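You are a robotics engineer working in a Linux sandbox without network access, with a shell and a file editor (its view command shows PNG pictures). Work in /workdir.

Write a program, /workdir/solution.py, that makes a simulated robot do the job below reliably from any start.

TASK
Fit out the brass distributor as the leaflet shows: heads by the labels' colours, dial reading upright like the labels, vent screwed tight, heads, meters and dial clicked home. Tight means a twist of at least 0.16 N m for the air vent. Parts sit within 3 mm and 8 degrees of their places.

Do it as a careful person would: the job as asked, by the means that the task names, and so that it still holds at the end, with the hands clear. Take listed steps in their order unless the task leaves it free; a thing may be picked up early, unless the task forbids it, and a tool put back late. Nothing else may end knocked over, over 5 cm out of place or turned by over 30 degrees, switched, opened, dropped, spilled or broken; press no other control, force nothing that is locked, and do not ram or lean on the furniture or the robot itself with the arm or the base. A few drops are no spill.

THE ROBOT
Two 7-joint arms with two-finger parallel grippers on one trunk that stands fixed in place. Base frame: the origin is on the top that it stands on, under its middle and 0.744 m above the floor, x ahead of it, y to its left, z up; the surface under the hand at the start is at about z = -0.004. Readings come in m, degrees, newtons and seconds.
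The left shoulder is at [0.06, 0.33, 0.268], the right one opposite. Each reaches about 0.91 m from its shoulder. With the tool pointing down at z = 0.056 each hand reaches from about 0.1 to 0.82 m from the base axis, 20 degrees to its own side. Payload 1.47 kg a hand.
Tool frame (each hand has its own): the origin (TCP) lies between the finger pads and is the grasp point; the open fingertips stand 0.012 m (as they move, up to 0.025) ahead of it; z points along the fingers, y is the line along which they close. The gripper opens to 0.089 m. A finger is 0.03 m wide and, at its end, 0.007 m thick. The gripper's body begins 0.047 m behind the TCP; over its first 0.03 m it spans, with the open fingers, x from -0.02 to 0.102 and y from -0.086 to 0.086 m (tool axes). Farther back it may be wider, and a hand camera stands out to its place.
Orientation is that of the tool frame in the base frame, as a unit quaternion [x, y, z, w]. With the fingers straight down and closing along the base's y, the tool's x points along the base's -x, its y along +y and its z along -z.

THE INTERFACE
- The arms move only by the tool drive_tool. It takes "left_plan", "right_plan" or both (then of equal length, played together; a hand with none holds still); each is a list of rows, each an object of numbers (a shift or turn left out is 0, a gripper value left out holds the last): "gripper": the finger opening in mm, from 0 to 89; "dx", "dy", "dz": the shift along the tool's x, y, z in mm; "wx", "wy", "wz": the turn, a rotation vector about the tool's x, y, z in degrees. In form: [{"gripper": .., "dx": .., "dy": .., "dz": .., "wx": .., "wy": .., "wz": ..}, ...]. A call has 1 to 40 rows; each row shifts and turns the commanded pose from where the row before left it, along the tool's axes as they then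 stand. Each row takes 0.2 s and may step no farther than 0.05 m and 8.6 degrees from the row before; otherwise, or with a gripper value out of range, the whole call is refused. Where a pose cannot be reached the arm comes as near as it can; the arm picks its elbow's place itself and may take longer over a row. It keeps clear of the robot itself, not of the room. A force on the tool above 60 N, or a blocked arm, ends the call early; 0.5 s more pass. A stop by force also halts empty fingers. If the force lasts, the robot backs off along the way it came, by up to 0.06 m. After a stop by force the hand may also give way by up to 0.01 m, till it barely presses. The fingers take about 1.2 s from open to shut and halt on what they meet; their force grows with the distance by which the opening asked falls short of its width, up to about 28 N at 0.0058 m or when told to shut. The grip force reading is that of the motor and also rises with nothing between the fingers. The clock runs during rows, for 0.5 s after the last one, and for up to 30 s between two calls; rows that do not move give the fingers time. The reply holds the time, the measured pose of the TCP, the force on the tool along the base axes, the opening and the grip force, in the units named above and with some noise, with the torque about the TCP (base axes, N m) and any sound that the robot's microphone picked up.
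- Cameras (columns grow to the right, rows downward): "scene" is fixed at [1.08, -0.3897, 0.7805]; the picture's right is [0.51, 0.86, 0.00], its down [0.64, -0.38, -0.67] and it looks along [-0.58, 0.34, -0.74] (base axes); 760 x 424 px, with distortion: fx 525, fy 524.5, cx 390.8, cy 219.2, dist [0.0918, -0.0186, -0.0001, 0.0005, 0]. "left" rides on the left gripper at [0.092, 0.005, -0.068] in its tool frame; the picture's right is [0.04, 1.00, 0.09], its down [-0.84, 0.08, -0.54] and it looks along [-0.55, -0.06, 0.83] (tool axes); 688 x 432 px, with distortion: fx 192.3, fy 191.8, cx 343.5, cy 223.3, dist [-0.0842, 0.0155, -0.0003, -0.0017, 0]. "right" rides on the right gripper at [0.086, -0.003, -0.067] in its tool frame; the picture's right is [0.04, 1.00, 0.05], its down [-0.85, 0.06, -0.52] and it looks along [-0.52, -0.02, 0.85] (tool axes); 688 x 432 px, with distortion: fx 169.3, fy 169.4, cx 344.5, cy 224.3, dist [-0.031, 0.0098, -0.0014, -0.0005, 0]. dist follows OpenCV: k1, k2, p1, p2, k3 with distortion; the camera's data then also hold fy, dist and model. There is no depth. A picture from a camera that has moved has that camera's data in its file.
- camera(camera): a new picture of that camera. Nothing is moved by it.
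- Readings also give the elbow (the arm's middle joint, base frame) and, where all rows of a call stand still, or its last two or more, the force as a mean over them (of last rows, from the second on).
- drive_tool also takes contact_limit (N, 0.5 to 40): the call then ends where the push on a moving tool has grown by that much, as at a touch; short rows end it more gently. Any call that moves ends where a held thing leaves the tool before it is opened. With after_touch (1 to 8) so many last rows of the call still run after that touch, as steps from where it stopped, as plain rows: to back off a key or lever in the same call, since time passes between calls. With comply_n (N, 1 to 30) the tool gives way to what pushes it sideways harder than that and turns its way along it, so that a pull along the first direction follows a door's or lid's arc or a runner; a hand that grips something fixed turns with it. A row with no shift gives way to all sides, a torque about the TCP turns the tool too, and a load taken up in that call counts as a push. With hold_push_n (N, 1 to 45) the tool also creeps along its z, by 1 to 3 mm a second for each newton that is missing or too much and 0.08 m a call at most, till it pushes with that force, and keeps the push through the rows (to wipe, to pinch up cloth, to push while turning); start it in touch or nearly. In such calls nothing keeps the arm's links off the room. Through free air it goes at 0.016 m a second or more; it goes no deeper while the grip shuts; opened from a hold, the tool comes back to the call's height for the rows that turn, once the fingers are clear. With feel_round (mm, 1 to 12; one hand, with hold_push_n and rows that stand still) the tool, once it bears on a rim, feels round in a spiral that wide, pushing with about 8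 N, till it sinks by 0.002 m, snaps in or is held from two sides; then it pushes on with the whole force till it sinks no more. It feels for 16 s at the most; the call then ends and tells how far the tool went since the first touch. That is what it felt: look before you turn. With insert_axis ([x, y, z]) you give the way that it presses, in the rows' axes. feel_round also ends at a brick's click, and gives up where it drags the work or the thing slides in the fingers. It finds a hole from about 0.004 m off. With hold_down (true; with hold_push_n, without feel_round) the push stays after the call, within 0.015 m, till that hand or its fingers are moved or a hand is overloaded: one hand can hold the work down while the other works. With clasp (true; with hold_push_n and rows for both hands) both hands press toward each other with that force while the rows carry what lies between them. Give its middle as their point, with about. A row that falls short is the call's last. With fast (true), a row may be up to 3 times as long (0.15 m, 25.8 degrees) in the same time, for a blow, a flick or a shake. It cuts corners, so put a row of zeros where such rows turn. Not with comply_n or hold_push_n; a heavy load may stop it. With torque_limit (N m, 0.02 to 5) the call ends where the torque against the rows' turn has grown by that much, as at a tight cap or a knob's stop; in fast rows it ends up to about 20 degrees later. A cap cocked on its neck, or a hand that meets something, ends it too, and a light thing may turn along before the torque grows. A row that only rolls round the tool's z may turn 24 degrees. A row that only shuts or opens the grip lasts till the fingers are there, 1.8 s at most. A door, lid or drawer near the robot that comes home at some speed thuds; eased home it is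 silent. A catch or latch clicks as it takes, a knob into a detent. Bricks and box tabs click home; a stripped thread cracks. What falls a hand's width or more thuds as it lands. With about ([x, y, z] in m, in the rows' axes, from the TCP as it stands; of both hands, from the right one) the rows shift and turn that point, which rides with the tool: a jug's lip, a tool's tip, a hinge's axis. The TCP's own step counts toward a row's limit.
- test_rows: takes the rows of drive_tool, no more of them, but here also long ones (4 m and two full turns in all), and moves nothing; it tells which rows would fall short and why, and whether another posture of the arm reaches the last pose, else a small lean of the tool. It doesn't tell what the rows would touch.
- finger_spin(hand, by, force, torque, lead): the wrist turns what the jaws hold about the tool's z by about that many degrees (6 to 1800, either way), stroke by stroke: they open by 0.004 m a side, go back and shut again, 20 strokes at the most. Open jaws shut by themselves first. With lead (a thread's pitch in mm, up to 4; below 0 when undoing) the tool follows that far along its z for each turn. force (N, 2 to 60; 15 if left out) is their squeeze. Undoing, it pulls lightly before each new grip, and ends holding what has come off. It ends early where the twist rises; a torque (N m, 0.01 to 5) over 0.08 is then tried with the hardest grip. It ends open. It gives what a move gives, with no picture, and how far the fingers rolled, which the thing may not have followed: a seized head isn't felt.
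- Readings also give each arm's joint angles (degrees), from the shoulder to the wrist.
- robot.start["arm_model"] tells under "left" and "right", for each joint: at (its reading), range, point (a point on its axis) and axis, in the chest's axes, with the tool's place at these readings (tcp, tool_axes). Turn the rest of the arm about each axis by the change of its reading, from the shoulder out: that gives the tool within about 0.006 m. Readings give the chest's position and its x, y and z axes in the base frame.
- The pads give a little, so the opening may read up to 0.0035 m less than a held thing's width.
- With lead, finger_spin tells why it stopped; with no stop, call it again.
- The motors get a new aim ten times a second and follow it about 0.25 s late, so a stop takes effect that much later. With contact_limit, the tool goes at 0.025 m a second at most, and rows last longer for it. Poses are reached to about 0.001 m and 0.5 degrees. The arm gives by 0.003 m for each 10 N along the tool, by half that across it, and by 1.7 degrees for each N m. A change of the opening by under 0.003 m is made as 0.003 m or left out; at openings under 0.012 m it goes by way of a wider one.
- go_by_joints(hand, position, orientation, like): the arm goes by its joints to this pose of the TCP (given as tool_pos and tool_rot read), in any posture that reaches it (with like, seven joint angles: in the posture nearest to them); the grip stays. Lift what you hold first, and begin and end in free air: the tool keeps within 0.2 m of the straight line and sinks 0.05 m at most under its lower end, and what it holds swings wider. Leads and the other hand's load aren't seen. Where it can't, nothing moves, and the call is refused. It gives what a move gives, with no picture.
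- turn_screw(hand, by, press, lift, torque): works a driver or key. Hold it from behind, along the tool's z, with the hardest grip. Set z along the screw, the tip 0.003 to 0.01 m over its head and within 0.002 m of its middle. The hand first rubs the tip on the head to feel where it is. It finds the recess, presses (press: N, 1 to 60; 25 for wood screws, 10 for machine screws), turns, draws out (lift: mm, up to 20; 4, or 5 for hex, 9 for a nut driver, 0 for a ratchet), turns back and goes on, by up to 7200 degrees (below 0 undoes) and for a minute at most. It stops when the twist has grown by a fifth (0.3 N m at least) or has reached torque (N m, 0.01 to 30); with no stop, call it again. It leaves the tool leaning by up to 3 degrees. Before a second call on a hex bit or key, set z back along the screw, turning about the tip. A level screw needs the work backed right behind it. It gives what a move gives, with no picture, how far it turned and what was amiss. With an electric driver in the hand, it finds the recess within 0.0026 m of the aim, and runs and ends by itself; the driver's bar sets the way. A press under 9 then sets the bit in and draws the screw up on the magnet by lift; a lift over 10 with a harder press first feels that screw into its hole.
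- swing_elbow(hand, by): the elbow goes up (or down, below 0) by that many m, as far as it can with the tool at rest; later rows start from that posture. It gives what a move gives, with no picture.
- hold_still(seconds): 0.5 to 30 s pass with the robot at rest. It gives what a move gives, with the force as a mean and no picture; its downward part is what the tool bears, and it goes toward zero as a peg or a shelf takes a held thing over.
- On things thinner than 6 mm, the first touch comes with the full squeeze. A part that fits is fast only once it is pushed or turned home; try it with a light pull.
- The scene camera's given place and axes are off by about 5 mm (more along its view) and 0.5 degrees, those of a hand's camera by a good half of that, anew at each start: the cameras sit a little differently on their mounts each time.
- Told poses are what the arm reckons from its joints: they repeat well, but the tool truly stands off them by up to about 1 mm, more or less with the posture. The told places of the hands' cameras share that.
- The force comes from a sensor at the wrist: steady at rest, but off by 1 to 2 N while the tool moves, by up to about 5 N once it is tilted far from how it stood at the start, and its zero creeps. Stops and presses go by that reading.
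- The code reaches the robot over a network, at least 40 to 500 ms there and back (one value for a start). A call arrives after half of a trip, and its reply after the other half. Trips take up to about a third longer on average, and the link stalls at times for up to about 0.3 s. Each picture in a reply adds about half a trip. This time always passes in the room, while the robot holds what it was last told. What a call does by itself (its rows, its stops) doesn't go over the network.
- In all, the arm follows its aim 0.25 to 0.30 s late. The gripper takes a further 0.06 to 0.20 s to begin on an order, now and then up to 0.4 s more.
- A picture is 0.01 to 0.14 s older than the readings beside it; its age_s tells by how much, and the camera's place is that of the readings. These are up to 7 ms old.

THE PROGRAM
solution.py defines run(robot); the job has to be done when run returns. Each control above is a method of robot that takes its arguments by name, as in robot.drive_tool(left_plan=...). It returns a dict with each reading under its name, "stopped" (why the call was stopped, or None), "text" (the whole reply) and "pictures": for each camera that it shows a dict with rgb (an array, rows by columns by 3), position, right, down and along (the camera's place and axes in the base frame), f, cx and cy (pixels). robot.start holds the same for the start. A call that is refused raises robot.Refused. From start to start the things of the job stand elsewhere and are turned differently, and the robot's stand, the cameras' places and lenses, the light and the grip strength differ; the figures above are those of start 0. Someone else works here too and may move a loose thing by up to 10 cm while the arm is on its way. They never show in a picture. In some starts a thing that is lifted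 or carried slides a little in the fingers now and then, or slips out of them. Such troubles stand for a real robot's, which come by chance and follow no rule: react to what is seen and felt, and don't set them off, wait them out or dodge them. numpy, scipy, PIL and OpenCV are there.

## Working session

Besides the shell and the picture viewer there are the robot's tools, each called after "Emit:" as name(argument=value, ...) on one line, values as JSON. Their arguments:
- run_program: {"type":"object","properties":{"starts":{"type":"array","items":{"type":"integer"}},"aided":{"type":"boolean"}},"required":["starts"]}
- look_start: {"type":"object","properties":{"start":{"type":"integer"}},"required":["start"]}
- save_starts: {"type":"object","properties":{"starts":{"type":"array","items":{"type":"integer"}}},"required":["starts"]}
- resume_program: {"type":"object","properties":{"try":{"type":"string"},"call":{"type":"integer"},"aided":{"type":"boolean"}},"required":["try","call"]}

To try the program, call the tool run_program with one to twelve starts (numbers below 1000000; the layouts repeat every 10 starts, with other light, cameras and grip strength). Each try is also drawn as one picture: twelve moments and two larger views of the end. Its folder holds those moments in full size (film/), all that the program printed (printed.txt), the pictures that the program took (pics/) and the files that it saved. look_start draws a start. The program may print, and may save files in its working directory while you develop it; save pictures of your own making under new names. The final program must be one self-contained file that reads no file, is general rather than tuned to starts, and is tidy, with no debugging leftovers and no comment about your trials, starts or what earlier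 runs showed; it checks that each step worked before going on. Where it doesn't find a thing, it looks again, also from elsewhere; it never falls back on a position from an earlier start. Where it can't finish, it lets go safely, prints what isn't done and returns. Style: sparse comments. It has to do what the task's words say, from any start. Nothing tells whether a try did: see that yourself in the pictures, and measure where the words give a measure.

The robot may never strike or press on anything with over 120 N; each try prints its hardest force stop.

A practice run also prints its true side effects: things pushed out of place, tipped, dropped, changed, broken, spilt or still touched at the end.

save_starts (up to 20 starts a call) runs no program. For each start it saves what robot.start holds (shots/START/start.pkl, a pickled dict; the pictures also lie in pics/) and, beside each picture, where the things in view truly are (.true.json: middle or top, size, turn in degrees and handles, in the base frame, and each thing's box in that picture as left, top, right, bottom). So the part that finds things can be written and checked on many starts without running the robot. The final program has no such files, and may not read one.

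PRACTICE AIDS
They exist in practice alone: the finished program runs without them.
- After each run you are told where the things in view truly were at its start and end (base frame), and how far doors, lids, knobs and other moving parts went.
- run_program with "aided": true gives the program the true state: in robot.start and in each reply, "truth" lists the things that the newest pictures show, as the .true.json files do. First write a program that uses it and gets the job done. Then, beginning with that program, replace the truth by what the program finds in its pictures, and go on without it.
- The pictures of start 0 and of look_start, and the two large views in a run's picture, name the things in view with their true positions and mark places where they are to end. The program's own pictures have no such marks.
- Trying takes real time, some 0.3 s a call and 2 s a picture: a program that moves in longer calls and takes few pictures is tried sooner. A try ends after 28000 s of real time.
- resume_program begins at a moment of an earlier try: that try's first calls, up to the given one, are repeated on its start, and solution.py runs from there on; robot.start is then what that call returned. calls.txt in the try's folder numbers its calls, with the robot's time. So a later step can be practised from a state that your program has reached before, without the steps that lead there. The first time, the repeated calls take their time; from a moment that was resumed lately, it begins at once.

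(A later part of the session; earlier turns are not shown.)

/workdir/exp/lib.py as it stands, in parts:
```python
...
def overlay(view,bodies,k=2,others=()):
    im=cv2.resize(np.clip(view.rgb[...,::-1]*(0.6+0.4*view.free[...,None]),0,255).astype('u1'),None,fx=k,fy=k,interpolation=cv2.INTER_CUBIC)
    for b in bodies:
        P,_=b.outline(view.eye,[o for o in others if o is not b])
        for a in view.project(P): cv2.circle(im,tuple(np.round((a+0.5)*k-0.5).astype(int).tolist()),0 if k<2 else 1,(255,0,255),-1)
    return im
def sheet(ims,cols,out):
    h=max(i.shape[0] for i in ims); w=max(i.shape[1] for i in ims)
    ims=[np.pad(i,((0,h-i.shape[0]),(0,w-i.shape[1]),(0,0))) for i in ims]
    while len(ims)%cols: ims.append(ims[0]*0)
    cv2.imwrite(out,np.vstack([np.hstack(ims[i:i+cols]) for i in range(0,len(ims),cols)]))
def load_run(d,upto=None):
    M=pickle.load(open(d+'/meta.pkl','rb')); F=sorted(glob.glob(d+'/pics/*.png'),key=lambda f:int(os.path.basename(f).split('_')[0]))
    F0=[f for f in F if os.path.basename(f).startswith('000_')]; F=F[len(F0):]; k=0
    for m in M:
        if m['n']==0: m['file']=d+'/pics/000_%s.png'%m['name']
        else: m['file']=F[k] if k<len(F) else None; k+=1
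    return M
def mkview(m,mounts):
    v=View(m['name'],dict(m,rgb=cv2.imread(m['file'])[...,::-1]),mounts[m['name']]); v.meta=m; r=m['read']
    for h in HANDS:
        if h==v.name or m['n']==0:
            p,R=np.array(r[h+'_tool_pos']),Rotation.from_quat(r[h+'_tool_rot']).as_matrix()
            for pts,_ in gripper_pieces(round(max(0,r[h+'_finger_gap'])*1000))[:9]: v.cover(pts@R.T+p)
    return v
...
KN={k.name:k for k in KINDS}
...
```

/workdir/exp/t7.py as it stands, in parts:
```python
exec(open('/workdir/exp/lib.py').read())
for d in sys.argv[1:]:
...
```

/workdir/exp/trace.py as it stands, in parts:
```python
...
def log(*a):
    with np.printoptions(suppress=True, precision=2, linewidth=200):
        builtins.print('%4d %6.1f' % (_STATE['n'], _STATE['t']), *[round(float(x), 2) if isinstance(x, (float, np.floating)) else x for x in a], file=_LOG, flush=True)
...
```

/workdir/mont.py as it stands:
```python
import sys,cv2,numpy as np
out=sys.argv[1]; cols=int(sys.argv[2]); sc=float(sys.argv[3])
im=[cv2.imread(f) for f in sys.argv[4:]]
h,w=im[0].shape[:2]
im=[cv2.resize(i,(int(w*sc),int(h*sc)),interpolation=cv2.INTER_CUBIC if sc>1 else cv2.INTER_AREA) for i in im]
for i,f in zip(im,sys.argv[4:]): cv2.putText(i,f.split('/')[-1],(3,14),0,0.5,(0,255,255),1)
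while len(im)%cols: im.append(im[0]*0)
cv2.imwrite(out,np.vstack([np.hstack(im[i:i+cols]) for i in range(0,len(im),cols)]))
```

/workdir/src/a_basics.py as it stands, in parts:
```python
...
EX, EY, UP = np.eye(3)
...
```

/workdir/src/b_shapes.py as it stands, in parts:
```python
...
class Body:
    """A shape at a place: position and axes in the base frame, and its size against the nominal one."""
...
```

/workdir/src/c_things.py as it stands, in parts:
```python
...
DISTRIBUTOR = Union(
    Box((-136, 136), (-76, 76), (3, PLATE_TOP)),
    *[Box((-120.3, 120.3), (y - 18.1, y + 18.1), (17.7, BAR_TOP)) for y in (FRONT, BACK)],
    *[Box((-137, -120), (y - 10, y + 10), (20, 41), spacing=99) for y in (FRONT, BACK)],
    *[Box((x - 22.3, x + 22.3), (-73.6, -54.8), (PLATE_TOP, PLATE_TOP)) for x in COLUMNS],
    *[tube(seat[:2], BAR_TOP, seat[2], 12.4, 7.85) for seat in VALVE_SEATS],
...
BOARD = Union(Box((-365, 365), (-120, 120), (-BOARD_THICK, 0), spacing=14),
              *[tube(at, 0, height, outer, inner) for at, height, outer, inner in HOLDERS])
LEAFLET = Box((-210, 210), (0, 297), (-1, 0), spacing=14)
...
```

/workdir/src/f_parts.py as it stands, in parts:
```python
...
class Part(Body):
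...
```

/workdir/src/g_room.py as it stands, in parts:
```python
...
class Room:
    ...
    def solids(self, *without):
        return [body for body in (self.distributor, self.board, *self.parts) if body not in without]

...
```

```bash
cd /workdir; grep -E "[A-Z]{4}" runs/009_start0/log.txt | grep -v TOUCH | cut -c1-170; echo; grep -E "[A-Z]{4}" runs/009_start5/log.txt | grep -v -E "TOUCH|LETGO" | cut -c1-170 | head -34
```

```text
  51   75.9 HEIGHT -1.19
  51   75.9 PARTS red  0.63 gree 0.65 blue 0.50 flow 0.54 flow 0.47 flow 0.43 air  0.56 temp 0.56 valv 0.46 valv 0.46 valv 0.42
  51   75.9 SURVEY ['red', 'green', 'blue'] DERR [-0.6 -0.3  0.1] -0.0 1.0 [array([ 1.05, -0.33,  3.12]), array([-0.52, -2.73, -1.83])]
  58  105.3 INSPECT air vent 0.63 [392.15 102.41  18.81] ERR [-0.9 -0.6 -0.2] tilt 90/90
  61  109.7 APPROACH cost 0.97 w 29.96 lean 89 moved [-0.13  0.06 -0.01] 0.65 ERR [-1.  -0.5 -0.2] tilt 90/90
  67  119.0 HELD air vent ERR [-0.9 -0.5 -0.2] tilt 90/90
  71  123.2 HELD air vent ERR [-1.2 -0.2 -0.5] tilt 90/90
  76  132.6 LETGO air vent 
  83  139.7 INSPECT air vent 0.63 [387.97 124.58  18.62] ERR [-1.  -0.4 -0.4] tilt 90/90
  86  143.9 APPROACH cost 1.22 w 29.96 lean 59 moved [-0.12  0.08  0.07] 0.61 ERR [-1.1 -0.3 -0.3] tilt 90/90
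  95  156.5 HELD air vent ERR [-0.9 -0.4 -0.3] tilt 90/90
 102  164.8 HELD air vent ERR [-0.2 -0.7 -0.6] tilt 0/0
 107  174.2 LETGO air vent 
 115  181.9 INSPECT air vent 0.66 [458.19 256.54  30.06] ERR [-1.8 -0.5  0.1] tilt 0/0
 118  185.1 APPROACH cost 0.85 w 29.96 lean 0 moved [-0.07  0.1  -0.01] 0.66 ERR [-1.9 -0.4  0.1] tilt 0/0
 127  197.8 HELD air vent ERR [-0.9 -0.4  0.1] tilt 0/0
 131  202.8 HELD air vent ERR [-1.4  0.1 -0.1] tilt 0/0
 131  202.8 TRACK True [494.72 -67.35   4.34] -81.01 DERR [-1.2 -0.4  0.1] -0.0
 138  228.2 SEATED air vent [-0.97 -8.   -2.23] 
 145  333.6 LETGO air vent 
 156  350.7 INSPECT flow meter 0.46 [ 441.24 -349.05   12.08] ERR [-0.8  2.  -1.9] tilt 106/98
 159  355.4 APPROACH cost 1.65 w 13.98 lean -105 moved [ 0.14  0.01 -0.  ] 0.4 ERR [-0.6  2.  -1.9] tilt 106/98
 168  368.3 HELD flow meter ERR [ 0.3  1.  -1.9] tilt 106/98
 172  373.0 HELD flow meter ERR [-0.2  0.4 -2.1] tilt 96/88
 177  382.3 LETGO flow meter 
 184  392.5 INSPECT flow meter 0.6 [ 558.21 -407.51   14.47] ERR [-0.8  0.5  0.5] tilt 96/96
 188  398.4 APPROACH cost 2.55 w 13.98 lean -29 moved [0.2  0.35 0.09] 0.57 ERR [-0.6  0.8  0.6] tilt 96/96
 195  408.8 HELD flow meter ERR [ 0.6 -0.2  0.6] tilt 96/96
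 202  416.8 HELD flow meter ERR [-0.2 -0.2  0.9] tilt 0/0
 207  425.9 LETGO flow meter 
 214  435.8 INSPECT flow meter 0.59 [ 557.22 -404.51   33.69] ERR [0.2 1.5 0.7] tilt 0/0
 217  438.8 APPROACH cost 1.08 w 13.98 lean 0 moved [ 0.02  0.02 -0.01] 0.57 ERR [0.2 1.5 0.7] tilt 0/0
 226  451.7 HELD flow meter ERR [-0.6  1.4  0.7] tilt 0/0
 231  458.5 HELD flow meter ERR [-0.6  0.7  0.5] tilt 0/0
 231  458.5 TRACK True [488.09 -65.62   4.34] -82.23 DERR [-1.8 -0.6  0.1] -0.2
 238  485.3 SEATED flow meter [ 3.43  1.58 -9.68] 
 251  502.2 LETGO flow meter 
 253  504.2 PRINT not fast flow meter
 259  514.3 INSPECT flow meter 0.63 [ 511.07 -270.77   15.15] ERR [-0.9  0.2  1.2] tilt 96/96
 262  517.9 APPROACH cost 3.22 w 13.98 lean 59 moved [ 0.06 -0.03  0.02] 0.55 ERR [-0.9  0.2  1.2] tilt 96/96
 271  530.9 HELD flow meter ERR [-0.4  0.2  1.2] tilt 96/96
 273  532.5    go_by_joints REFUSED it found no way there; nothing moved {'position': array([ 0.55, -0.26,  0.1 ]), 'like': array([  -9.85,   57.13,    4.25,   63.69,   2
 277  538.8 HELD flow meter ERR [0.  1.3 2.6] tilt 0/0
 282  547.9 LETGO flow meter 
 290  557.9 INSPECT flow meter 0.53 [ 530.73 -247.78   33.65] ERR [-1.3  1.2  0.7] tilt 0/0
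 293  560.9 APPROACH cost 1.05 w 13.98 lean 0 moved [ 0.12  0.1  -0.01] 0.53 ERR [-1.2  1.3  0.6] tilt 0/0
 302  574.0 HELD flow meter ERR [-0.8  0.9  0.7] tilt 0/0
 308  580.0 HELD flow meter ERR [-1.7  0.8  0.2] tilt 0/1
 308  580.0 TRACK True [488.69 -66.15   4.34] -82.29 DERR [-2.2  2.8  0.1] -0.3
 315  597.3 SEATED flow meter [ 3.49 -1.97 -9.99] 
 327  612.9 LETGO flow meter snap
 335  624.0 INSPECT flow meter 0.59 [ 456.16 -406.23   15.  ] ERR [0.2 0.8 1. ] tilt 96/96
 338  628.2 APPROACH cost 4.37 w 13.98 lean 59 moved [-0.01 -0.03  0.01] 0.59 ERR [0.2 0.7 1. ] tilt 96/96
 347  641.5 PRINT flow meter: the fingers did not get hold of the flow meter
 354  650.5 INSPECT flow meter 0.63 [ 455.98 -406.52   15.07] ERR [-0.   0.5  1.1] tilt 96/96
 357  654.9 APPROACH cost 1.96 w 20.67 lean 95 moved [ 0.12  0.03 -0.02] 0.61 ERR [0.1 0.5 1. ] tilt 96/96
 363  664.1 HELD flow meter ERR [0.1 0.6 1. ] tilt 96/96
 367  668.5 HELD flow meter ERR [0.2 1.5 1.2] tilt 96/97
 372  678.6 LETGO flow meter 
 379  686.0 INSPECT flow meter 0.59 [ 552.1  -407.79   14.78] ERR [0.1 1.2 0.8] tilt 96/96
 382  689.3 APPROACH cost 3.03 w 13.98 lean 59 moved [-0.02  0.07  0.02] 0.58 ERR [0.1 1.3 0.8] tilt 96/96
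 391  702.3 HELD flow meter ERR [-0.   1.   0.8] tilt 96/96
 395  709.6 HELD flow meter ERR [-0.3  1.7  1.8] tilt 0/1
 400  718.4 LETGO flow meter 
 408  726.4 INSPECT flow meter 0.56 [ 551.   -408.47   33.51] ERR [0.  1.5 0.5] tilt 0/0
 411  729.1 APPROACH cost 1.03 w 13.98 lean 0 moved [-0.03 -0.03  0.01] 0.53 ERR [-0.   1.5  0.5] tilt 0/0
 420  742.1 HELD flow meter ERR [-0.3  1.2  0.5] tilt 0/0
 426  749.7 HELD flow meter ERR [-0.4  0.7  0.2] tilt 0/0
 426  749.7 TRACK True [488.23 -66.72   4.34] -82.43 DERR [-0.7  4.3  0.1] -0.4
 431  762.2 SEATED flow meter [ 2.77 -0.66 -9.68] 
 438  771.6 LETGO flow meter snap
 446  780.0 INSPECT valve insert 0.46 [ 636.07 -301.72   22.83] ERR [0.1 1.3 0.8] tilt 0/0
 449  782.4 APPROACH cost 2.69 w 19.68 lean 0 moved [-0.04  0.02  0.  ] 0.44 ERR [0.  1.3 0.8] tilt 0/0
 455  791.5 HELD valve insert ERR [-0.6  1.2  0.8] tilt 0/0
 461  799.5 HELD valve insert ERR [-0.7  0.5  0. ] tilt 0/1
 461  799.5 TRACK True [487.64 -67.23   4.34] -82.48 DERR [-1.3  3.8  0.1] -0.5
 466  812.0 SEATED valve insert [  4.06  -0.88 -17.66] 
 473  821.3 LETGO valve insert 
 482  830.2 INSPECT valve insert 0.56 [ 551.8  -322.33   23.04] ERR [-1.2  0.7  1. ] tilt 1/0
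 485  833.0 APPROACH cost 2.76 w 19.68 lean 0 moved [-0.    0.06 -0.01] 0.54 ERR [-1.2  0.7  1. ] tilt 1/0
 491  842.5 HELD valve insert ERR [-0.1  0.6  1. ] tilt 1/0
 497  850.0 HELD valve insert ERR [-1.6 -0.1  0.6] tilt 0/1
 497  850.0 TRACK True [487.2  -68.4    4.34] -82.25 DERR [-1.7  2.6  0.1] -0.2
 504  863.2 SEATED valve insert [  2.82  -0.3  -17.34] 
 510  871.3 LETGO valve insert 
 518  877.9 INSPECT valve insert 0.48 [ 658.5  -385.37   23.42] ERR [-0.5  1.6  1.4] tilt 0/0
 521  880.1 APPROACH cost 2.72 w 19.68 lean 0 moved [ 0.01  0.05 -0.  ] 0.48 ERR [-0.5  1.7  1.4] tilt 0/0
 530  893.0 HELD valve insert ERR [-0.2  1.3  1.4] tilt 0/0
 536  901.5 HELD valve insert ERR [-1.   0.3  0.8] tilt 0/1
 536  901.5 TRACK True [487.74 -69.82   4.35] -82.17 DERR [-1.2  1.2  0.1] -0.2
 543  917.4 SEATED valve insert [  2.1   -0.57 -17.11] 
 548  924.1 LETGO valve insert 
 558  935.7 INSPECT red valve head 0.62 [593.28  94.69  21.13] ERR [-1.7 -0.3 -0.9] tilt 92/92
 561  939.4 APPROACH cost 1.1 w 35.75 lean 59 moved [ 0.03 -0.14  0.04] 0.62 ERR [-1.7 -0.4 -0.8] tilt 92/92
 570  952.2 HELD red valve head ERR [-0.7 -0.5 -0.8] tilt 92/91
 575  960.5 HELD red valve head ERR [-0.3 -0.8 -0.6] tilt 0/1
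 580  969.5 LETGO red valve head 
 587  976.8 INSPECT red valve head 0.73 [514.22 250.66  26.55] ERR [-1.8  0.7 -1.5] tilt 2/0
 590  980.8 APPROACH cost 0.9 w 35.75 lean 0 moved [ 0.01  0.05 -0.  ] 0.74 ERR [-1.8  0.7 -1.5] tilt 2/0
 599  993.6 HELD red valve head ERR [-0.7 -0.3 -1.5] tilt 1/0
 603  999.0 HELD red valve head ERR [-0.9  0.1 -1.6] tilt 0/1
 603  999.0 TRACK True [486.76 -71.5    4.34] -82.22 DERR [-1.2  1.5  0.1] -0.2
 611 1012.9 SEATED red valve head [  1.16   0.5  -13.75] 
 619 1023.2 LETGO red valve head snap
 627 1029.9 INSPECT green valve head 0.81 [480.88 168.45  21.83] ERR [-1.1  0.4 -0.2] tilt 90/90
 630 1034.9 APPROACH cost 1.54 w 35.75 lean 59 moved [0.24 0.02 0.04] 0.72 ERR [-0.9  0.5 -0.1] tilt 90/90
 639 1047.4 HELD green valve head ERR [-1.2  0.3 -0.1] tilt 90/90
 646 1055.5 HELD green valve head ERR [-0.5 -0.3 -0.3] tilt 0/0
 651 1064.8 LETGO green valve head 
 660 1074.9 INSPECT green valve head 0.69 [518.66 219.06  26.75] ERR [-1.3  0.1 -1.3] tilt 1/0
 663 1077.8 APPROACH cost 0.9 w 35.75 lean 0 moved [ 0.03  0.05 -0.01] 0.72 ERR [-1.3  0.1 -1.3] tilt 1/0
 672 1090.6 HELD green valve head ERR [-1.6 -0.1 -1.3] tilt 1/0
 676 1096.0 HELD green valve head ERR [-1.5  1.2 -1. ] tilt 0/1
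 676 1096.0 TRACK True [486.44 -72.74   4.34] -82.09 DERR [-1.5  0.3  0.1] -0.1
 684 1111.6 SEATED green valve head [ -1.02  -0.32 -12.33] 
 696 1126.9 LETGO green valve head snap
 706 1136.8 INSPECT blue valve head 0.69 [604.87 218.41  16.65] ERR [-1.1 -0.6 -0.4] tilt 102/102
 709 1141.5 APPROACH cost 0.93 w 35.75 lean 89 moved [-0.07  0.02  0.02] 0.71 ERR [-1.2 -0.6 -0.3] tilt 102/102
 718 1154.2 HELD blue valve head ERR [-1.3 -0.3 -0.3] tilt 101/102
 722 1158.1 HELD blue valve head ERR [-1.  -0.2 -1. ] tilt 90/91
 727 1167.8 LETGO blue valve head 
 734 1173.7 INSPECT blue valve head 0.74 [551.43 212.22  21.98] ERR [-0.6 -0.8 -0. ] tilt 91/90
 737 1177.1 APPROACH cost 1.04 w 35.75 lean 59 moved [-0.07 -0.15 -0.04] 0.72 ERR [-0.6 -0.9 -0.1] tilt 91/90
 743 1186.0 HELD blue valve head ERR [-0.6 -0.5 -0.1] tilt 91/90
 747 1193.0 HELD blue valve head ERR [-0.5 -0.7 -0.9] tilt 0/1
 752 1202.1 LETGO blue valve head 
 761 1212.0 INSPECT blue valve head 0.7 [529.42 211.3   26.65] ERR [-1.6  0.3 -1.3] tilt 1/0
 764 1219.1 APPROACH cost 0.9 w 35.75 lean 0 moved [-0.04  0.09 -0.01] 0.73 ERR [-1.6  0.4 -1.4] tilt 1/0
 770 1228.2 HELD blue valve head ERR [-1.7  0.3 -1.4] tilt 1/0
 775 1233.5 HELD blue valve head ERR [-1.6  0.6 -1.3] tilt 0/1
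 775 1233.5 TRACK True [486.32 -73.23   4.34] -82.02 DERR [-1.6 -0.2  0.1] -0.0
 783 1249.8 SEATED blue valve head [ -1.44   0.05 -12.99] 
 796 1266.1 LETGO blue valve head snap
 808 1283.9 INSPECT temperature dial 0.67 [374.39 242.22  20.81] ERR [-1.6  0.2  0.8] tilt 2/0 yaw -0
 811 1286.6 APPROACH cost 1.62 w 38.95 lean 0 moved [ 0.03 -0.07 -0.01] 0.55 ERR [-1.6  0.2  0.8] tilt 2/0 yaw -0
 820 1299.2 HELD temperature dial ERR [-1.5  0.  -0.2] tilt 2/0 yaw -0
 826 1309.2 HELD temperature dial ERR [-0.9  0.3 -0.2] tilt 0/2 yaw -0
 826 1309.2 TRACK True [486.7  -73.16   4.34] -82.0 DERR [-1.2 -0.2  0.1] 0.0
 833 1336.3 SEATED temperature dial [ -4.09   3.49 -17.18] 
 839 1344.9 LETGO temperature dial snap

  50   76.2 HEIGHT 0.77
  50   76.2 PARTS red  0.70 gree 0.70 blue 0.66 flow 0.54 flow 0.51 flow 0.51 air  0.65 temp 0.57 valv 0.56 valv 0.52 valv 0.50
  50   76.2 SURVEY ['red', 'green', 'blue'] DERR [-0.4  0.8  0.2] 0.5 1.02 [array([-0.35,  3.51, -1.56]), array([-1.98, -0.35, -2.93])]
  57  105.1 INSPECT air vent 0.7 [407.45 103.36  13.68] ERR [-0.5  0.4 -0.3] tilt 90/90
  60  108.6 APPROACH cost 1.04 w 30.47 lean 59 moved [-0.05 -0.    0.04] 0.7 ERR [-0.6  0.4 -0.3] tilt 90/90
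  69  121.5 HELD air vent ERR [-0.7  0.2 -0.3] tilt 90/90
  71  123.2    go_by_joints REFUSED it found no way there; nothing moved {'position': array([0.4 , 0.12, 0.07]), 'like': array([   4.73,   31.95,    3.84,  113.18,   38.9
  75  128.8 HELD air vent ERR [-0.1  0.8 -0.1] tilt 0/0
  88  146.6 INSPECT air vent 0.72 [386.05 114.45  25.3 ] ERR [-1.   0.5  1.3] tilt 0/0
  91  149.4 APPROACH cost 0.85 w 30.47 lean 0 moved [ 0.05 -0.07  0.  ] 0.7 ERR [-0.9  0.4  1.3] tilt 0/0
 100  162.5 HELD air vent ERR [-0.  -0.4  1.3] tilt 0/0
 105  169.7 HELD air vent ERR [ 0.1 -0.3  1. ] tilt 0/0
 105  169.7 TRACK True [ 516.16 -115.47   -1.13] 176.41 DERR [-0.8  0.5  0.2] 0.4
 112  187.6 SEATED air vent [ 0.54  1.19 -1.9 ] 
 127  348.4 INSPECT flow meter 0.62 [ 547.38 -453.58    8.74] ERR [ 0.4  0.4 -0.3] tilt 96/96
 130  352.8 APPROACH cost 1.05 w 14.22 lean 95 moved [ 0.07 -0.1  -0.  ] 0.62 ERR [ 0.4  0.3 -0.3] tilt 96/96
 139  366.0 HELD flow meter ERR [ 0.5 -0.2  0.7] tilt 96/96
 144  371.0 HELD flow meter ERR [ 0.  -0.3  0.1] tilt 96/96
 156  394.3 INSPECT flow meter 0.61 [ 552.89 -310.15    8.06] ERR [-0.1 -0.1  0.1] tilt 96/96
 159  398.8 APPROACH cost 1.08 w 14.22 lean 95 moved [-0.11 -0.08 -0.01] 0.64 ERR [-0.2 -0.2  0.1] tilt 96/96
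 168  412.0 HELD flow meter ERR [-0.2 -0.3  0.1] tilt 96/96
 172  415.5 HELD flow meter ERR [-0.5  0.3 -0.5] tilt 96/96
 184  438.8 INSPECT flow meter 0.63 [ 553.7  -310.46    8.29] ERR [-0.3 -0.5  0.3] tilt 96/96
 187  443.5 APPROACH cost 1.08 w 14.22 lean 95 moved [-0.07 -0.06 -0.  ] 0.65 ERR [-0.4 -0.5  0.3] tilt 96/96
 196  456.6 HELD flow meter ERR [-0.3 -0.3  0.3] tilt 96/96
 200  460.1 HELD flow meter ERR [ 0.3  0.2 -0.2] tilt 96/96
 212  483.4 INSPECT flow meter 0.62 [ 553.14 -310.78    8.15] ERR [0.1 0.2 0.1] tilt 96/96
 215  487.8 APPROACH cost 1.08 w 14.22 lean 95 moved [-0.03  0.07  0.02] 0.64 ERR [0.1 0.3 0.2] tilt 96/96
 224  500.9 HELD flow meter ERR [ 0.1  0.2 -0.8] tilt 96/96
 228  504.4 HELD flow meter ERR [-0.6  0.3 -0.1] tilt 96/97
 240  527.7 INSPECT flow meter 0.6 [ 552.81 -310.12    8.06] ERR [-0.2 -0.1  0.1] tilt 96/96
 243  532.1 APPROACH cost 1.08 w 14.22 lean 95 moved [-0.04 -0.05 -0.01] 0.63 ERR [-0.2 -0.2  0.1] tilt 96/96
 252  545.4 HELD flow meter ERR [-0.4  0.3 -0.9] tilt 96/96
 256  548.9 HELD flow meter ERR [-0.1 -0.5 -0.4] tilt 96/96
```

```bash
cd /workdir && cat > lg.sh <<'E'
#!/bin/bash
awk -v a=$2 -v b=$3 '$1>=a && $1<=b' runs/$1/log.txt | sed -E "s/ +/ /g; s/contact_limit/cl/; s/'stopped': //; s/, 'stopped in row[^}]*//; s/\[ /[/g; s/ \]/]/g; s/d: \[-?0(.0)?, -?0(.0)?, -?0(.0)?\]//" | cut -c1-${4:-260}
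E
chmod +x lg.sh; ./lg.sh 009_start0 119 145; echo; ./lg.sh 009_start0 231 251; echo; ./lg.sh 009_start0 338 347; echo;  ./lg.sh 009_start0 461 473; echo; ./lg.sh 009_start0 676 696
```

```text
 119 187.1 dt l {, g: 44} [458. 257.1 76.] F [0.0, 0.1, 0.4] gap 43.7 
 120 188.2 dt l {d: [0.1, -0.4, -0.2]} [458.1 255.7 76.1] F [0.0, 0.0, 0.2] gap 43.7 
 121 189.4 dt l {d: [-0.5, 0.8, -0.1]} [458.3 257.1 75.9] F [-0.2, -0.2, 0.5] gap 43.3 
 122 190.6 dt l {d: [0.4, -0.3, -0.3]} [458.2 257.1 76.8] F [0.0, 0.0, 0.2] gap 43.7 
 123 191.6 dt l {} [458.2 257.1 76.9] F [-0.1, -0.1, 0.1] gap 43.7 
 124 194.4 dt l {cl: 3.0, d: [-0.1, 0.1, 36.7]} [458.1 256.5 40.8] F [-0.2, -0.3, 0.2] gap 43.3 
 125 196.0 dt l {cl: 3.0, d: [-0.0, 0.0, 4.6]} [457.7 256.5 36.] F [-0.1, 0.1, 0.1] gap 43.3 
 126 197.8 dt l {, g: 0} [457.8 256.4 36.2] F [-0.2, 0.1, 0.4] gap 29.6 
 127 197.8 cam left
 127 197.8 HELD air vent ERR [-0.9 -0.4 0.1] tilt 0/0
 128 199.5 dt l {d: [0.0, -0.1, -50.0]} [458. 256.5 86.1] F [-0.2, -0.1, -0.9] gap 29.6 
 129 202.0 go l {q: [44, 54, 1, 55, 0, 70, -112], dq: 0} [557.9 -152.6 106.9] F [-0.5, 0.1, -1.0] gap 29.6 
 130 202.8 dt l {} [558.2 -152.1 107.] F [-0.4, 0.0, -0.8] gap 29.6 
 131 202.8 cam left
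 131 202.8 HELD air vent ERR [-1.4 0.1 -0.1] tilt 0/0
 131 202.8 TRACK True [494.72 -67.35 4.34] -81.01 DERR [-1.2 -0.4 0.1] -0.0
 132 204.1 dt l {d: [1.2, 0.1, 0.0]} [556.9 -152.4 106.7] F [-0.1, 0.1, -0.8] gap 29.6 
 133 205.3 dt l {d: [-0.1, -0.1, -0.3]} [556.9 -152.4 107.3] F [-0.2, 0.1, -0.8] gap 29.6 
 134 206.5 dt l {d: [-0.1, -0.1, 0.3]} [556.7 -152.5 106.6] F [-0.2, 0.1, -0.8] gap 29.6 
 135 207.5 dt l {} [556.7 -152.5 106.7] F [-0.3, 0.1, -0.8] gap 29.6 
 136 209.1 dt l {cl: 3.0, d: [-0.0, -0.0, 16.0]} [556.9 -152.7 90.5] F [-0.1, -0.3, -0.6] gap 29.6 
 137 211.0 dt l {cl: 3.0, d: [-0.0, -0.0, 8.8]} [556.5 -152.6 84.9] F [0.1, -0.5, -0.9] gap 29.6 {'stopped in row 7 (left hand): TOUCH'}
 138 228.2 dt l {hold_push_n: 6.0, feel_round: 4.0, } [548.7 -152.9 84.5] F [6.4, 1.1, 3.7] gap 29.6 {'the left tool went since the first touch': [-0.0081, 0.0, -0.0002]}
 138 228.2 SEATED air vent [-0.97 -8. -2.23] 
 139 229.4 dt l {d: [-1.0, -0.3, -1.2]} [548.7 -152.8 84.5] F [6.0, 1.0, 2.7] gap 29.6 
 140 230.6 dt l {d: [-0.9, -0.3, -0.8]} [548.7 -152.9 84.5] F [3.8, 1.2, 2.1] gap 29.6 
 141 231.8 dt l {d: [-0.6, -0.1, -0.6]} [548.8 -152.9 84.5] F [1.7, 3.0, 1.9] gap 29.6 
 142 294.6 finger_spin l {by: 1000, force: 20, torque: 0.24, lead: 1.5} [549.8 -152.5 81.6] F [-0.3, 0.0, 0.3] gap 44.5 {'fingers rolled': 950.0, 'strokes': 6}
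 143 330.4 finger_spin l {by: 1000, force: 20, torque: 0.24, lead: 1.5} [549.5 -152.8 80.] F [0.0, -0.2, 0.2] gap 44.5 {'the twist at the wrist rose to the torque asked for', 'fingers rolled': 274.0, 'strokes': 4}
 144 331.8 dt l {, g: 39} [549.4 -152.8 80.] F [0.0, 0.0, 0.2] gap 38.4 
 145 333.6 dt l {d: [-0.8, -0.1, -60.0]} [548.9 -153.1 139.9] F [0.2, -0.1, -0.1] gap 38.4 
 145 333.6 LETGO air vent 

 231 458.5 cam right
 231 458.5 HELD flow meter ERR [-0.6 0.7 0.5] tilt 0/0
 231 458.5 TRACK True [488.09 -65.62 4.34] -82.23 DERR [-1.8 -0.6 0.1] -0.2
 232 459.9 dt r {d: [-3.1, -3.6, 0.0]} [523.5 33. 131.4] F [0.2, -0.4, -0.4] gap 14.1 
 233 461.1 dt r {d: [-0.2, -0.2, -0.1]} [523.5 33. 131.4] F [0.3, -0.3, -0.3] gap 14.1 
 234 462.2 dt r {d: [-0.2, -0.2, -0.1]} [523.1 32.4 131.6] F [0.3, -0.5, -0.2] gap 14.1 
 235 463.2 dt r {} [523.1 32.4 131.7] F [0.3, -0.3, -0.1] gap 14.1 
 236 464.8 dt r {cl: 3.0, d: [0.0, 0.0, 16.0]} [523.3 32.5 115.8] F [0.2, -0.2, -0.4] gap 14.1 
 237 467.5 dt r {cl: 3.0, d: [0.0, 0.0, 9.1]} [523.4 33. 108.4] F [0.7, 0.6, -0.5] gap 14.1 {'stopped in row 10 (right hand): TOUCH'}
 238 485.3 dt r {hold_push_n: 6.0, feel_round: 4.0, } [525. 29.9 102.] F [3.6, 4.5, 3.0] gap 14.1 {'the right tool went since the first touch': [0.0017, -0.0035, 0.0]}
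 238 485.3 SEATED flow meter [3.43 1.58 -9.68] 
 239 486.5 dt r {d: [0.9, -0.1, 2.8]} [525.2 30. 101.9] F [0.4, 2.3, 7.5] gap 14.1 
 240 487.7 dt r {d: [0.3, -0.2, 2.8]} [525.6 30. 101.8] F [-1.7, -0.6, 13.3] gap 14.1 
 241 488.9 dt r {d: [-0.2, -0.2, 2.8]} [525.7 30.2 101.8] F [-3.2, -1.3, 17.5] gap 14.1 
 242 490.0 dt r {d: [-0.4, -0.3, 2.8]} [525.6 30.2 101.8] F [-3.2, -2.3, 21.2] gap 14.1 
 243 491.2 dt r {d: [-0.6, -0.2, 2.8]} [525.7 30.3 101.7] F [-4.6, -3.3, 24.3] gap 14.1 
 244 492.4 dt r {d: [-0.8, -0.3, -4.0]} [525.6 30.2 101.8] F [-1.5, -0.6, 18.6] gap 14.1 
 245 493.6 dt r {d: [-0.2, -0.2, -4.0]} [525.2 29.7 101.8] F [0.9, 1.3, 12.3] gap 14.1 
 246 494.8 dt r {d: [0.2, -0.1, -4.0]} [524.8 29.8 101.9] F [3.5, 3.0, 5.9] gap 14.1 
 247 496.0 dt r {d: [0.7, 0.1, -1.8]} [524.7 29.9 101.9] F [4.1, 2.9, 3.4] gap 14.1 
 248 497.2 dt r {d: [0.7, 0.1, -0.8]} [524.7 29.9 101.9] F [4.7, 3.4, 1.8] gap 14.1 
 249 498.4 dt r {d: [0.9, 0.1, -0.2]} [524.8 30. 101.9] F [2.3, 2.4, 3.3] gap 14.1 
 250 500.4 dt r {, g: 30} [524.9 30. 101.9] F [-0.2, -0.4, -0.2] gap 29.6 
 251 502.2 dt r {d: [-0.3, 0.1, -60.0]} [522.9 29.3 159.7] F [0.3, -0.6, 0.2] gap 29.6 
 251 502.2 LETGO flow meter 

 338 628.2 cam right
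 338 628.2 APPROACH cost 4.37 w 13.98 lean 59 moved [-0.01 -0.03 0.01] 0.59 ERR [0.2 0.7 1.] tilt 96/96
 339 630.4 dt r {, g: 22} [479.8 -414.2 75.9] F [0.2, 0.0, 0.0] gap 22.0 
 340 631.6 dt r {d: [-0.5, 0.0, 0.1]} [478.8 -413.6 75.9] F [0.2, -0.3, 0.0] gap 22.0 
 341 632.9 dt r {d: [0.4, 0.3, -0.6]} [479.7 -414.1 76.9] F [0.2, -0.1, 0.3] gap 22.0 
 342 634.0 dt r {d: [0.2, 0.1, 0.8]} [479.3 -415.2 75.8] F [0.1, 0.1, 0.1] gap 22.0 
 343 635.0 dt r {} [479.3 -415.2 75.9] F [0.2, 0.1, 0.1] gap 22.0 
 344 637.8 dt r {cl: 3.0, d: [21.0, 0.1, 28.9]} [478.4 -414.6 40.3] F [0.3, -0.5, 0.2] gap 22.0 
 345 638.9 dt r {cl: 3.0, d: [2.4, 0.0, 3.4]} [478.7 -415. 40.] F [-0.7, -0.8, -0.1] gap 21.7 {'stopped in row 3 (right hand): TOUCH'}
 346 640.1 dt r {d: [-0.6, 0.0, -0.8]} [479.4 -414.6 41.5] F [-0.1, -0.2, 0.3] gap 22.0 
 347 641.5 dt r {d: [-23.3, -0.0, -32.5]} [479.2 -414.8 81.7] F [0.2, -0.1, -0.2] gap 22.0 
 347 641.5 PRINT flow meter: the fingers did not get hold of the flow meter

 461 799.5 cam right
 461 799.5 HELD valve insert ERR [-0.7 0.5 0.] tilt 0/1
 461 799.5 TRACK True [487.64 -67.23 4.34] -82.48 DERR [-1.3 3.8 0.1] -0.5
 462 800.8 dt r {d: [-1.2, -0.2, 0.0]} [444.5 21. 132.2] F [0.7, -0.2, -0.3] gap 19.4 
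 463 801.8 dt r {} [444.5 21.1 132.1] F [0.8, -0.4, -0.3] gap 19.4 
 464 803.4 dt r {cl: 3.0, d: [0.0, 0.1, 16.2]} [444.6 21.1 115.9] F [0.2, -0.3, 0.1] gap 19.4 
 465 805.3 dt r {cl: 3.0, d: [0.0, 0.0, 9.0]} [444.8 21.3 112.8] F [0.6, -0.1, 1.0] gap 19.4 {'stopped in row 7 (right hand): TOUCH'}
 466 812.0 dt r {hold_push_n: 6.0, feel_round: 4.0, } [444. 17.6 94.3] F [0.5, -0.2, 0.8] gap 19.4 {'stopped in row 3 (right hand): it sank and bears again, or is held from two sides', 'the right tool went since the first touch': [-0.0019, -0.0044, -0.0188]}
 466 812.0 SEATED valve insert [4.06 -0.88 -17.66] 
 467 813.1 dt r {d: [0.0, -0.1, 2.8]} [444.3 17.8 94.3] F [-0.5, -1.1, 3.9] gap 19.4 
 468 814.3 dt r {d: [-0.2, -0.2, 2.8]} [444.4 17.8 94.3] F [-2.3, -2.3, 9.1] gap 19.4 
 469 815.5 dt r {d: [-0.5, -0.3, -3.2]} [444.1 17.9 94.3] F [0.8, -0.4, 3.2] gap 19.4 
 470 816.7 dt r {d: [-0.0, 0.0, -0.8]} [444. 17.9 94.3] F [0.8, -0.4, 3.3] gap 19.4 
 471 817.9 dt r {d: [-0.0, 0.0, -0.8]} [443.7 17.2 94.3] F [0.5, 0.3, 2.7] gap 19.4 
 472 819.3 dt r {, g: 29} [443.8 17.4 93.2] F [0.5, -0.3, 0.3] gap 28.5 
 473 821.3 dt r {d: [-0.4, 0.4, -60.0]} [443.1 17.1 153.4] F [0.7, -0.6, 0.0] gap 28.5 
 473 821.3 LETGO valve insert 

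 676 1096.0 cam left
 676 1096.0 HELD green valve head ERR [-1.5 1.2 -1.] tilt 0/1
 676 1096.0 TRACK True [486.44 -72.74 4.34] -82.09 DERR [-1.5 0.3 0.1] -0.1
 677 1097.3 dt l {d: [0.7, 0.8, -0.0]} [451.2 -44.7 129.] F [-0.6, 0.4, 0.4] gap 35.3 
 678 1098.5 dt l {d: [0.3, 0.0, 0.8]} [451.3 -44.9 128.1] F [-0.3, 0.3, 0.5] gap 35.3 
 679 1099.7 dt l {d: [0.1, -0.0, -0.1]} [451.4 -44.9 127.9] F [-0.4, 0.4, 0.6] gap 35.3 
 680 1100.7 dt l {} [451.4 -44.9 127.9] F [-0.4, 0.6, 0.6] gap 35.3 
 681 1102.9 dt l {cl: 3.0, d: [0.1, -0.2, 27.1]} [451.4 -45.1 100.4] F [-0.5, 0.1, 0.2] gap 35.3 
 682 1105.3 dt l {cl: 3.0, d: [0.0, -0.1, 8.6]} [451.4 -44.6 92.3] F [-0.3, 0.6, 0.8] gap 35.3 
 683 1106.4 dt l {cl: 3.0, d: [0.1, -0.2, 19.0]} [451.1 -44.5 91.1] F [-0.5, 0.2, 0.4] gap 35.3 {'stopped in row 3 (left hand): TOUCH'}
 684 1111.6 dt l {hold_push_n: 6.0, feel_round: 4.0, } [451. -43.8 84.5] F [-0.4, 0.1, 0.7] gap 35.3 {'stopped in row 3 (left hand): it sank and bears again, or is held from two sides', 'the left tool went since the first touch': [-0.0003, 0.0006, -0.006]}
 684 1111.6 SEATED green valve head [-1.02 -0.32 -12.33] 
 685 1112.8 dt l {d: [0.1, 0.0, 2.8]} [451.1 -43.9 84.4] F [-2.0, 1.9, 4.5] gap 35.3 
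 686 1114.0 dt l {d: [-0.3, 0.0, 2.8]} [451.4 -43.8 83.8] F [-4.0, 3.8, 9.2] gap 35.3 
 687 1115.2 dt l {d: [-0.7, 0.1, 2.8]} [451.1 -43.9 83.2] F [-4.1, 4.4, 12.8] gap 35.3 
 688 1116.3 dt l {d: [-0.8, 0.1, 2.8]} [451.1 -43.9 82.7] F [-4.2, 4.8, 16.0] gap 35.3 
 689 1117.5 dt l {d: [-0.9, 0.0, 2.8]} [451.2 -43.9 82.1] F [-4.8, 4.2, 19.4] gap 35.3 
 690 1118.7 dt l {d: [-0.9, 0.2, 2.8]} [451. -44. 78.4] F [-3.5, 2.8, 16.4] gap 35.3 {'heard': 'snap'}
 691 1119.9 dt l {d: [-0.5, 0.2, -4.0]} [451. -44. 78.4] F [1.4, -1.6, 9.0] gap 35.3 
 692 1121.1 dt l {d: [0.4, 0.0, -2.8]} [451. -43.9 78.4] F [3.8, -4.0, 3.5] gap 35.3 
 693 1122.3 dt l {d: [0.9, -0.1, -0.6]} [450.9 -43.9 78.4] F [2.7, -2.9, 2.5] gap 35.3 
 694 1123.5 dt l {d: [0.7, -0.0, -0.2]} [450.9 -43.9 78.4] F [1.0, 0.0, 4.0] gap 35.3 
 695 1125.1 dt l {, g: 45} [449.5 -42.9 75.4] F [-0.6, 0.3, 0.4] gap 44.5 
 696 1126.9 dt l {d: [-0.0, 0.5, -60.0]} [449.7 -42.7 136.3] F [-0.4, 0.6, 0.8] gap 44.5 
 696 1126.9 LETGO green valve head snap
```

```bash
cd /workdir && grep -h END runs/009*/log.txt; ./lg.sh 009_start0 313 322 150; echo; ./lg.sh 009_start0 429 435 150; echo; ./lg.sh 009_start0 830 838 200; echo; ./lg.sh 009_start5 109 119 200; ./lg.sh 009_start5 70 74; python3 mont.py v/a.png 2 1.3 runs/009_start0/pics/{337,130,230,675}_*.png 2>/dev/null || ls runs/009_start0/pics | grep png | sed -n '20,40p'
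```

```text
 843 1350.0 END cpu 89.24 real 1386.63
 318  649.4 END cpu 85.46 real 648.96
 313 586.3 dt r {cl: 3.0, d: [-0.0, 0.0, 15.1]} [532.3 -28. 116.6] F [0.5, 0.0, 0.1] gap 14.1 
 314 588.5 dt r {cl: 3.0, d: [-0.0, 0.0, 9.4]} [533.7 -28.7 112.4] F [1.2, -0.6, 0.8] gap 14.1 {'stopped in row 8 (right hand): TOUCH'}
 315 597.3 dt r {hold_push_n: 6.0, feel_round: 4.0, } [531. -31.5 102.2] F [1.0, -1.0, 0.8] gap 14.1 {'stopped in row 3 (right hand): it sank and bear
 315 597.3 SEATED flow meter [3.49 -1.97 -9.99] 
 316 598.5 dt r {d: [-0.1, 0.0, 2.8]} [531.4 -31.4 102.1] F [-0.8, -1.6, 5.1] gap 14.1 
 317 599.7 dt r {d: [0.0, -0.2, 2.8]} [531.3 -31.2 102.3] F [-2.8, -3.1, 9.3] gap 14.1 
 318 600.9 dt r {d: [0.1, -0.6, 2.8]} [531.4 -31.3 102.2] F [-4.1, -3.3, 13.9] gap 14.1 
 319 602.1 dt r {d: [0.3, -0.7, 2.8]} [531.3 -31.3 102.1] F [-4.3, -4.0, 17.6] gap 14.1 
 320 603.3 dt r {d: [0.2, -0.8, 2.8]} [531.3 -31.6 101.2] F [-6.5, -5.0, 21.0] gap 14.1 {'heard': 'snap'}
 321 604.5 dt r {d: [0.3, -1.1, -4.0]} [531.2 -31.6 101.2] F [0.6, -1.2, 12.4] gap 14.1 
 322 605.7 dt r {d: [-0.2, 0.0, -4.0]} [531.1 -31.6 101.2] F [2.7, 1.2, 5.5] gap 14.1 

 429 753.6 dt r {cl: 3.0, d: [-0.0, 0.0, 16.5]} [539.4 -88.7 115.4] F [0.6, -0.2, 0.0] gap 14.1 
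 430 755.3 dt r {cl: 3.0, d: [-0.0, 0.0, 8.9]} [539.8 -87.9 113.5] F [0.3, -0.5, 0.6] gap 14.1 {'stopped in row 5 (right hand): TOUCH'}
 431 762.2 dt r {hold_push_n: 6.0, feel_round: 4.0, } [539.4 -90.9 101.8] F [0.1, -0.7, 1.2] gap 14.1 {'stopped in row 3 (right hand): it sank and bea
 431 762.2 SEATED flow meter [2.77 -0.66 -9.68] 
 432 763.4 dt r {d: [0.0, -0.1, 2.8]} [539.7 -91. 101.6] F [-1.7, -1.7, 6.0] gap 14.1 
 433 764.5 dt r {d: [0.1, -0.4, 2.8]} [539.9 -91. 101.5] F [-3.6, -2.6, 9.9] gap 14.1 
 434 765.7 dt r {d: [0.1, -0.7, 2.8]} [539.5 -91.5 100.3] F [-4.2, -2.9, 12.9] gap 14.1 {'heard': 'snap'}
 435 766.9 dt r {d: [0.1, -0.8, -4.0]} [539.5 -91.5 100.4] F [0.8, -0.3, 4.9] gap 14.1 

 830 1314.0 dt r {} [469. -170.5 119.4] F [0.4, -0.7, 0.0] gap 38.8 
 831 1315.6 dt r {cl: 3.0, d: [0.0, -0.0, 16.6]} [468.7 -170.1 102.5] F [0.4, -0.7, -0.3] gap 38.8 
 832 1317.9 dt r {cl: 3.0, d: [0.0, -0.0, 8.7]} [469. -171.3 96.3] F [2.4, -2.2, -0.6] gap 38.8 {'stopped in row 9 (right hand): TOUCH'}
 833 1336.3 dt r {hold_push_n: 6.0, feel_round: 4.0, } [471.9 -166.2 81.6] F [-0.3, -0.4, 6.0] gap 38.8 {'the right tool went since the first touch': [0.0029, 0.0047, -0.0002]}
 833 1336.3 SEATED temperature dial [-4.09 3.49 -17.18] 
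 834 1337.5 dt r {d: [-0.1, 0.1, 2.8]} [472.7 -165.8 81.2] F [-1.3, -1.7, 11.6] gap 38.8 
 835 1338.7 dt r {d: [0.1, 0.3, 2.8]} [472.5 -166.2 80.5] F [-2.9, -1.6, 14.1] gap 38.8 {'heard': 'snap'}
 836 1339.9 dt r {d: [0.0, 0.5, -4.0]} [472.5 -166.2 80.5] F [3.0, -0.4, 6.3] gap 38.8 
 837 1341.1 dt r {d: [0.0, -0.4, -1.9]} [472.5 -166.2 80.5] F [3.5, 1.2, 2.7] gap 38.8 
 838 1343.1 dt r {, g: 48} [472.5 -166.2 80.5] F [0.6, -0.5, -0.1] gap 47.5 

 109 174.7 dt l {} [417.2 -158.7 101.8] F [-0.3, 0.0, -0.6] gap 30.4 
 110 176.3 dt l {cl: 3.0, d: [0.0, 0.0, 15.2]} [417.4 -159. 86.6] F [-0.1, -0.5, -0.3] gap 30.4 
 111 178.6 dt l {cl: 3.0, d: [0.0, 0.0, 9.0]} [417.7 -159.1 83.2] F [0.6, -0.9, 0.8] gap 30.4 {'stopped in row 8 (left hand): TOUCH'}
 112 187.6 dt l {hold_push_n: 6.0, feel_round: 4.0, } [416.6 -160.8 80.6] F [0.6, -0.7, 1.3] gap 30.4 {'stopped in row 3 (left hand): it sank and bears again, or is held from two sides', 'the left too
 112 187.6 SEATED air vent [0.54 1.19 -1.9] 
 113 252.6 finger_spin l {by: 1000, force: 20, torque: 0.24, lead: 1.5} [419.2 -158.8 76.3] F [0.1, -0.2, 0.3] gap 44.8 {'fingers rolled': 990.0, 'strokes': 7}
 114 325.6 finger_spin l {by: 1000, force: 20, torque: 0.24, lead: 1.5} [418.4 -159.1 72.1] F [0.5, -0.1, 0.5] gap 45.6 {'the twist at the wrist rose to the torque asked for', 'fingers rolled': 764.0,
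 115 327.1 dt l {, g: 39} [418.4 -159.1 72.1] F [0.3, 0.0, 0.5] gap 39.6 
 116 328.9 dt l {d: [0.4, -0.5, -60.0]} [418.4 -159. 133.] F [0.2, -0.3, 0.5] gap 39.6 
 116 328.9 LETGO air vent 
 117 330.7 dt l {, g: 80} [418.5 -158.9 131.9] F [0.1, -0.1, 0.6] gap 79.6 
 118 330.7 cam left
 119 339.5 go l {q: [2, 5, 5, 109, -4, 66, 17], dq: 2} [555.6 284. 236.4] F [0.0, -0.2, 0.7] gap 79.6 
 70 123.2 dt l {d: [-24.8, 0.4, -43.4]} [411.3 99.8 79.2] F [-0.3, -0.3, -0.4] gap 30.0 
 71 123.2 go_by_joints REFUSED it found no way there; nothing moved {'position': array([0.4 , 0.12, 0.07]), 'like': array([4.73, 31.95, 3.84, 113.18, 38.93, 84.47, -153.44])}
 72 125.7 go l {q: [16, 29, 5, 110, 18, 80, -77], dq: 2} [386.7 120.9 62.8] F [0.0, -0.5, -0.6] gap 30.0 
 73 128.0 go l {q: [3, 32, 6, 113, 38, 84, -153], dq: 1} [399. 123.8 70.6] F [0.1, -0.2, -0.5] gap 30.0 
 74 128.8 dt l {} [398.8 123.8 70.6] F [-0.1, -0.1, -0.7] gap 30.0 
087_left.png
098_left.png
101_left.png
105_left.png
115_left.png
123_left.png
134_left.png
138_left.png
141_left.png
151_left.png
156_left.png
175_left.png
182_right.png
185_right.png
188_right.png
198_right.png
202_right.png
212_right.png
215_right.png
219_right.png
227_right.png
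```

```bash
cd /workdir && cat >> exp/lib.py <<'E'
def snap(d,n):
    d='/workdir/runs/'+d; S=[s for s in pickle.load(open(d+'/snap.pkl','rb')) if s['n']<=n][-1]; m=[m for m in load_run(d) if m['n']==S['n']][0]
    room=Room(); room.distributor=Body(DISTRIBUTOR,*S['D']); room.board=B=Body(BOARD,*S['B']); room.leaflet=Body(LEAFLET,*S['L'])
    for k,p,R,f,sc in S['parts']:
        q=Part(KN[k],p,UP,B.size); q.R,q.fitted,q.score=R,f,sc; room.parts.append(q)
    v=mkview(m,{S['name']:S['mount']}); v.wood=S['wood']; r=m['read']
    v.tp,v.tR=np.array(r[v.name+'_tool_pos']),Rotation.from_quat(r[v.name+'_tool_rot']).as_matrix(); held=None
    if S['held']: held=Part(KN[S['held'][0]],v.tp+v.tR@S['held'][1],UP,B.size); held.R=v.tR@S['held'][2]
    return room,v,held
E
cat > exp/show.py <<'E'
exec(open('/workdir/exp/lib.py').read())
ims=[]; d=None
for a in sys.argv[1:]:
    if 'start' in a: d=a; continue
    room,v,held=snap(d,int(a)); bs=room.solids()+([held] if held else [])
    im=overlay(v,bs,2,[b for b in bs if b is not room.board])[100:760,330:1050].copy(); cv2.putText(im,d[-8:]+' '+a,(5,20),0,0.6,(0,255,255),2); ims.append(im)
sheet(ims,min(len(ims),2 if len(ims)<5 else 3),'v/a.png')
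E
python3 -W ignore exp/show.py 009_start0 338 426 676 826
```

```text
(no output)
```

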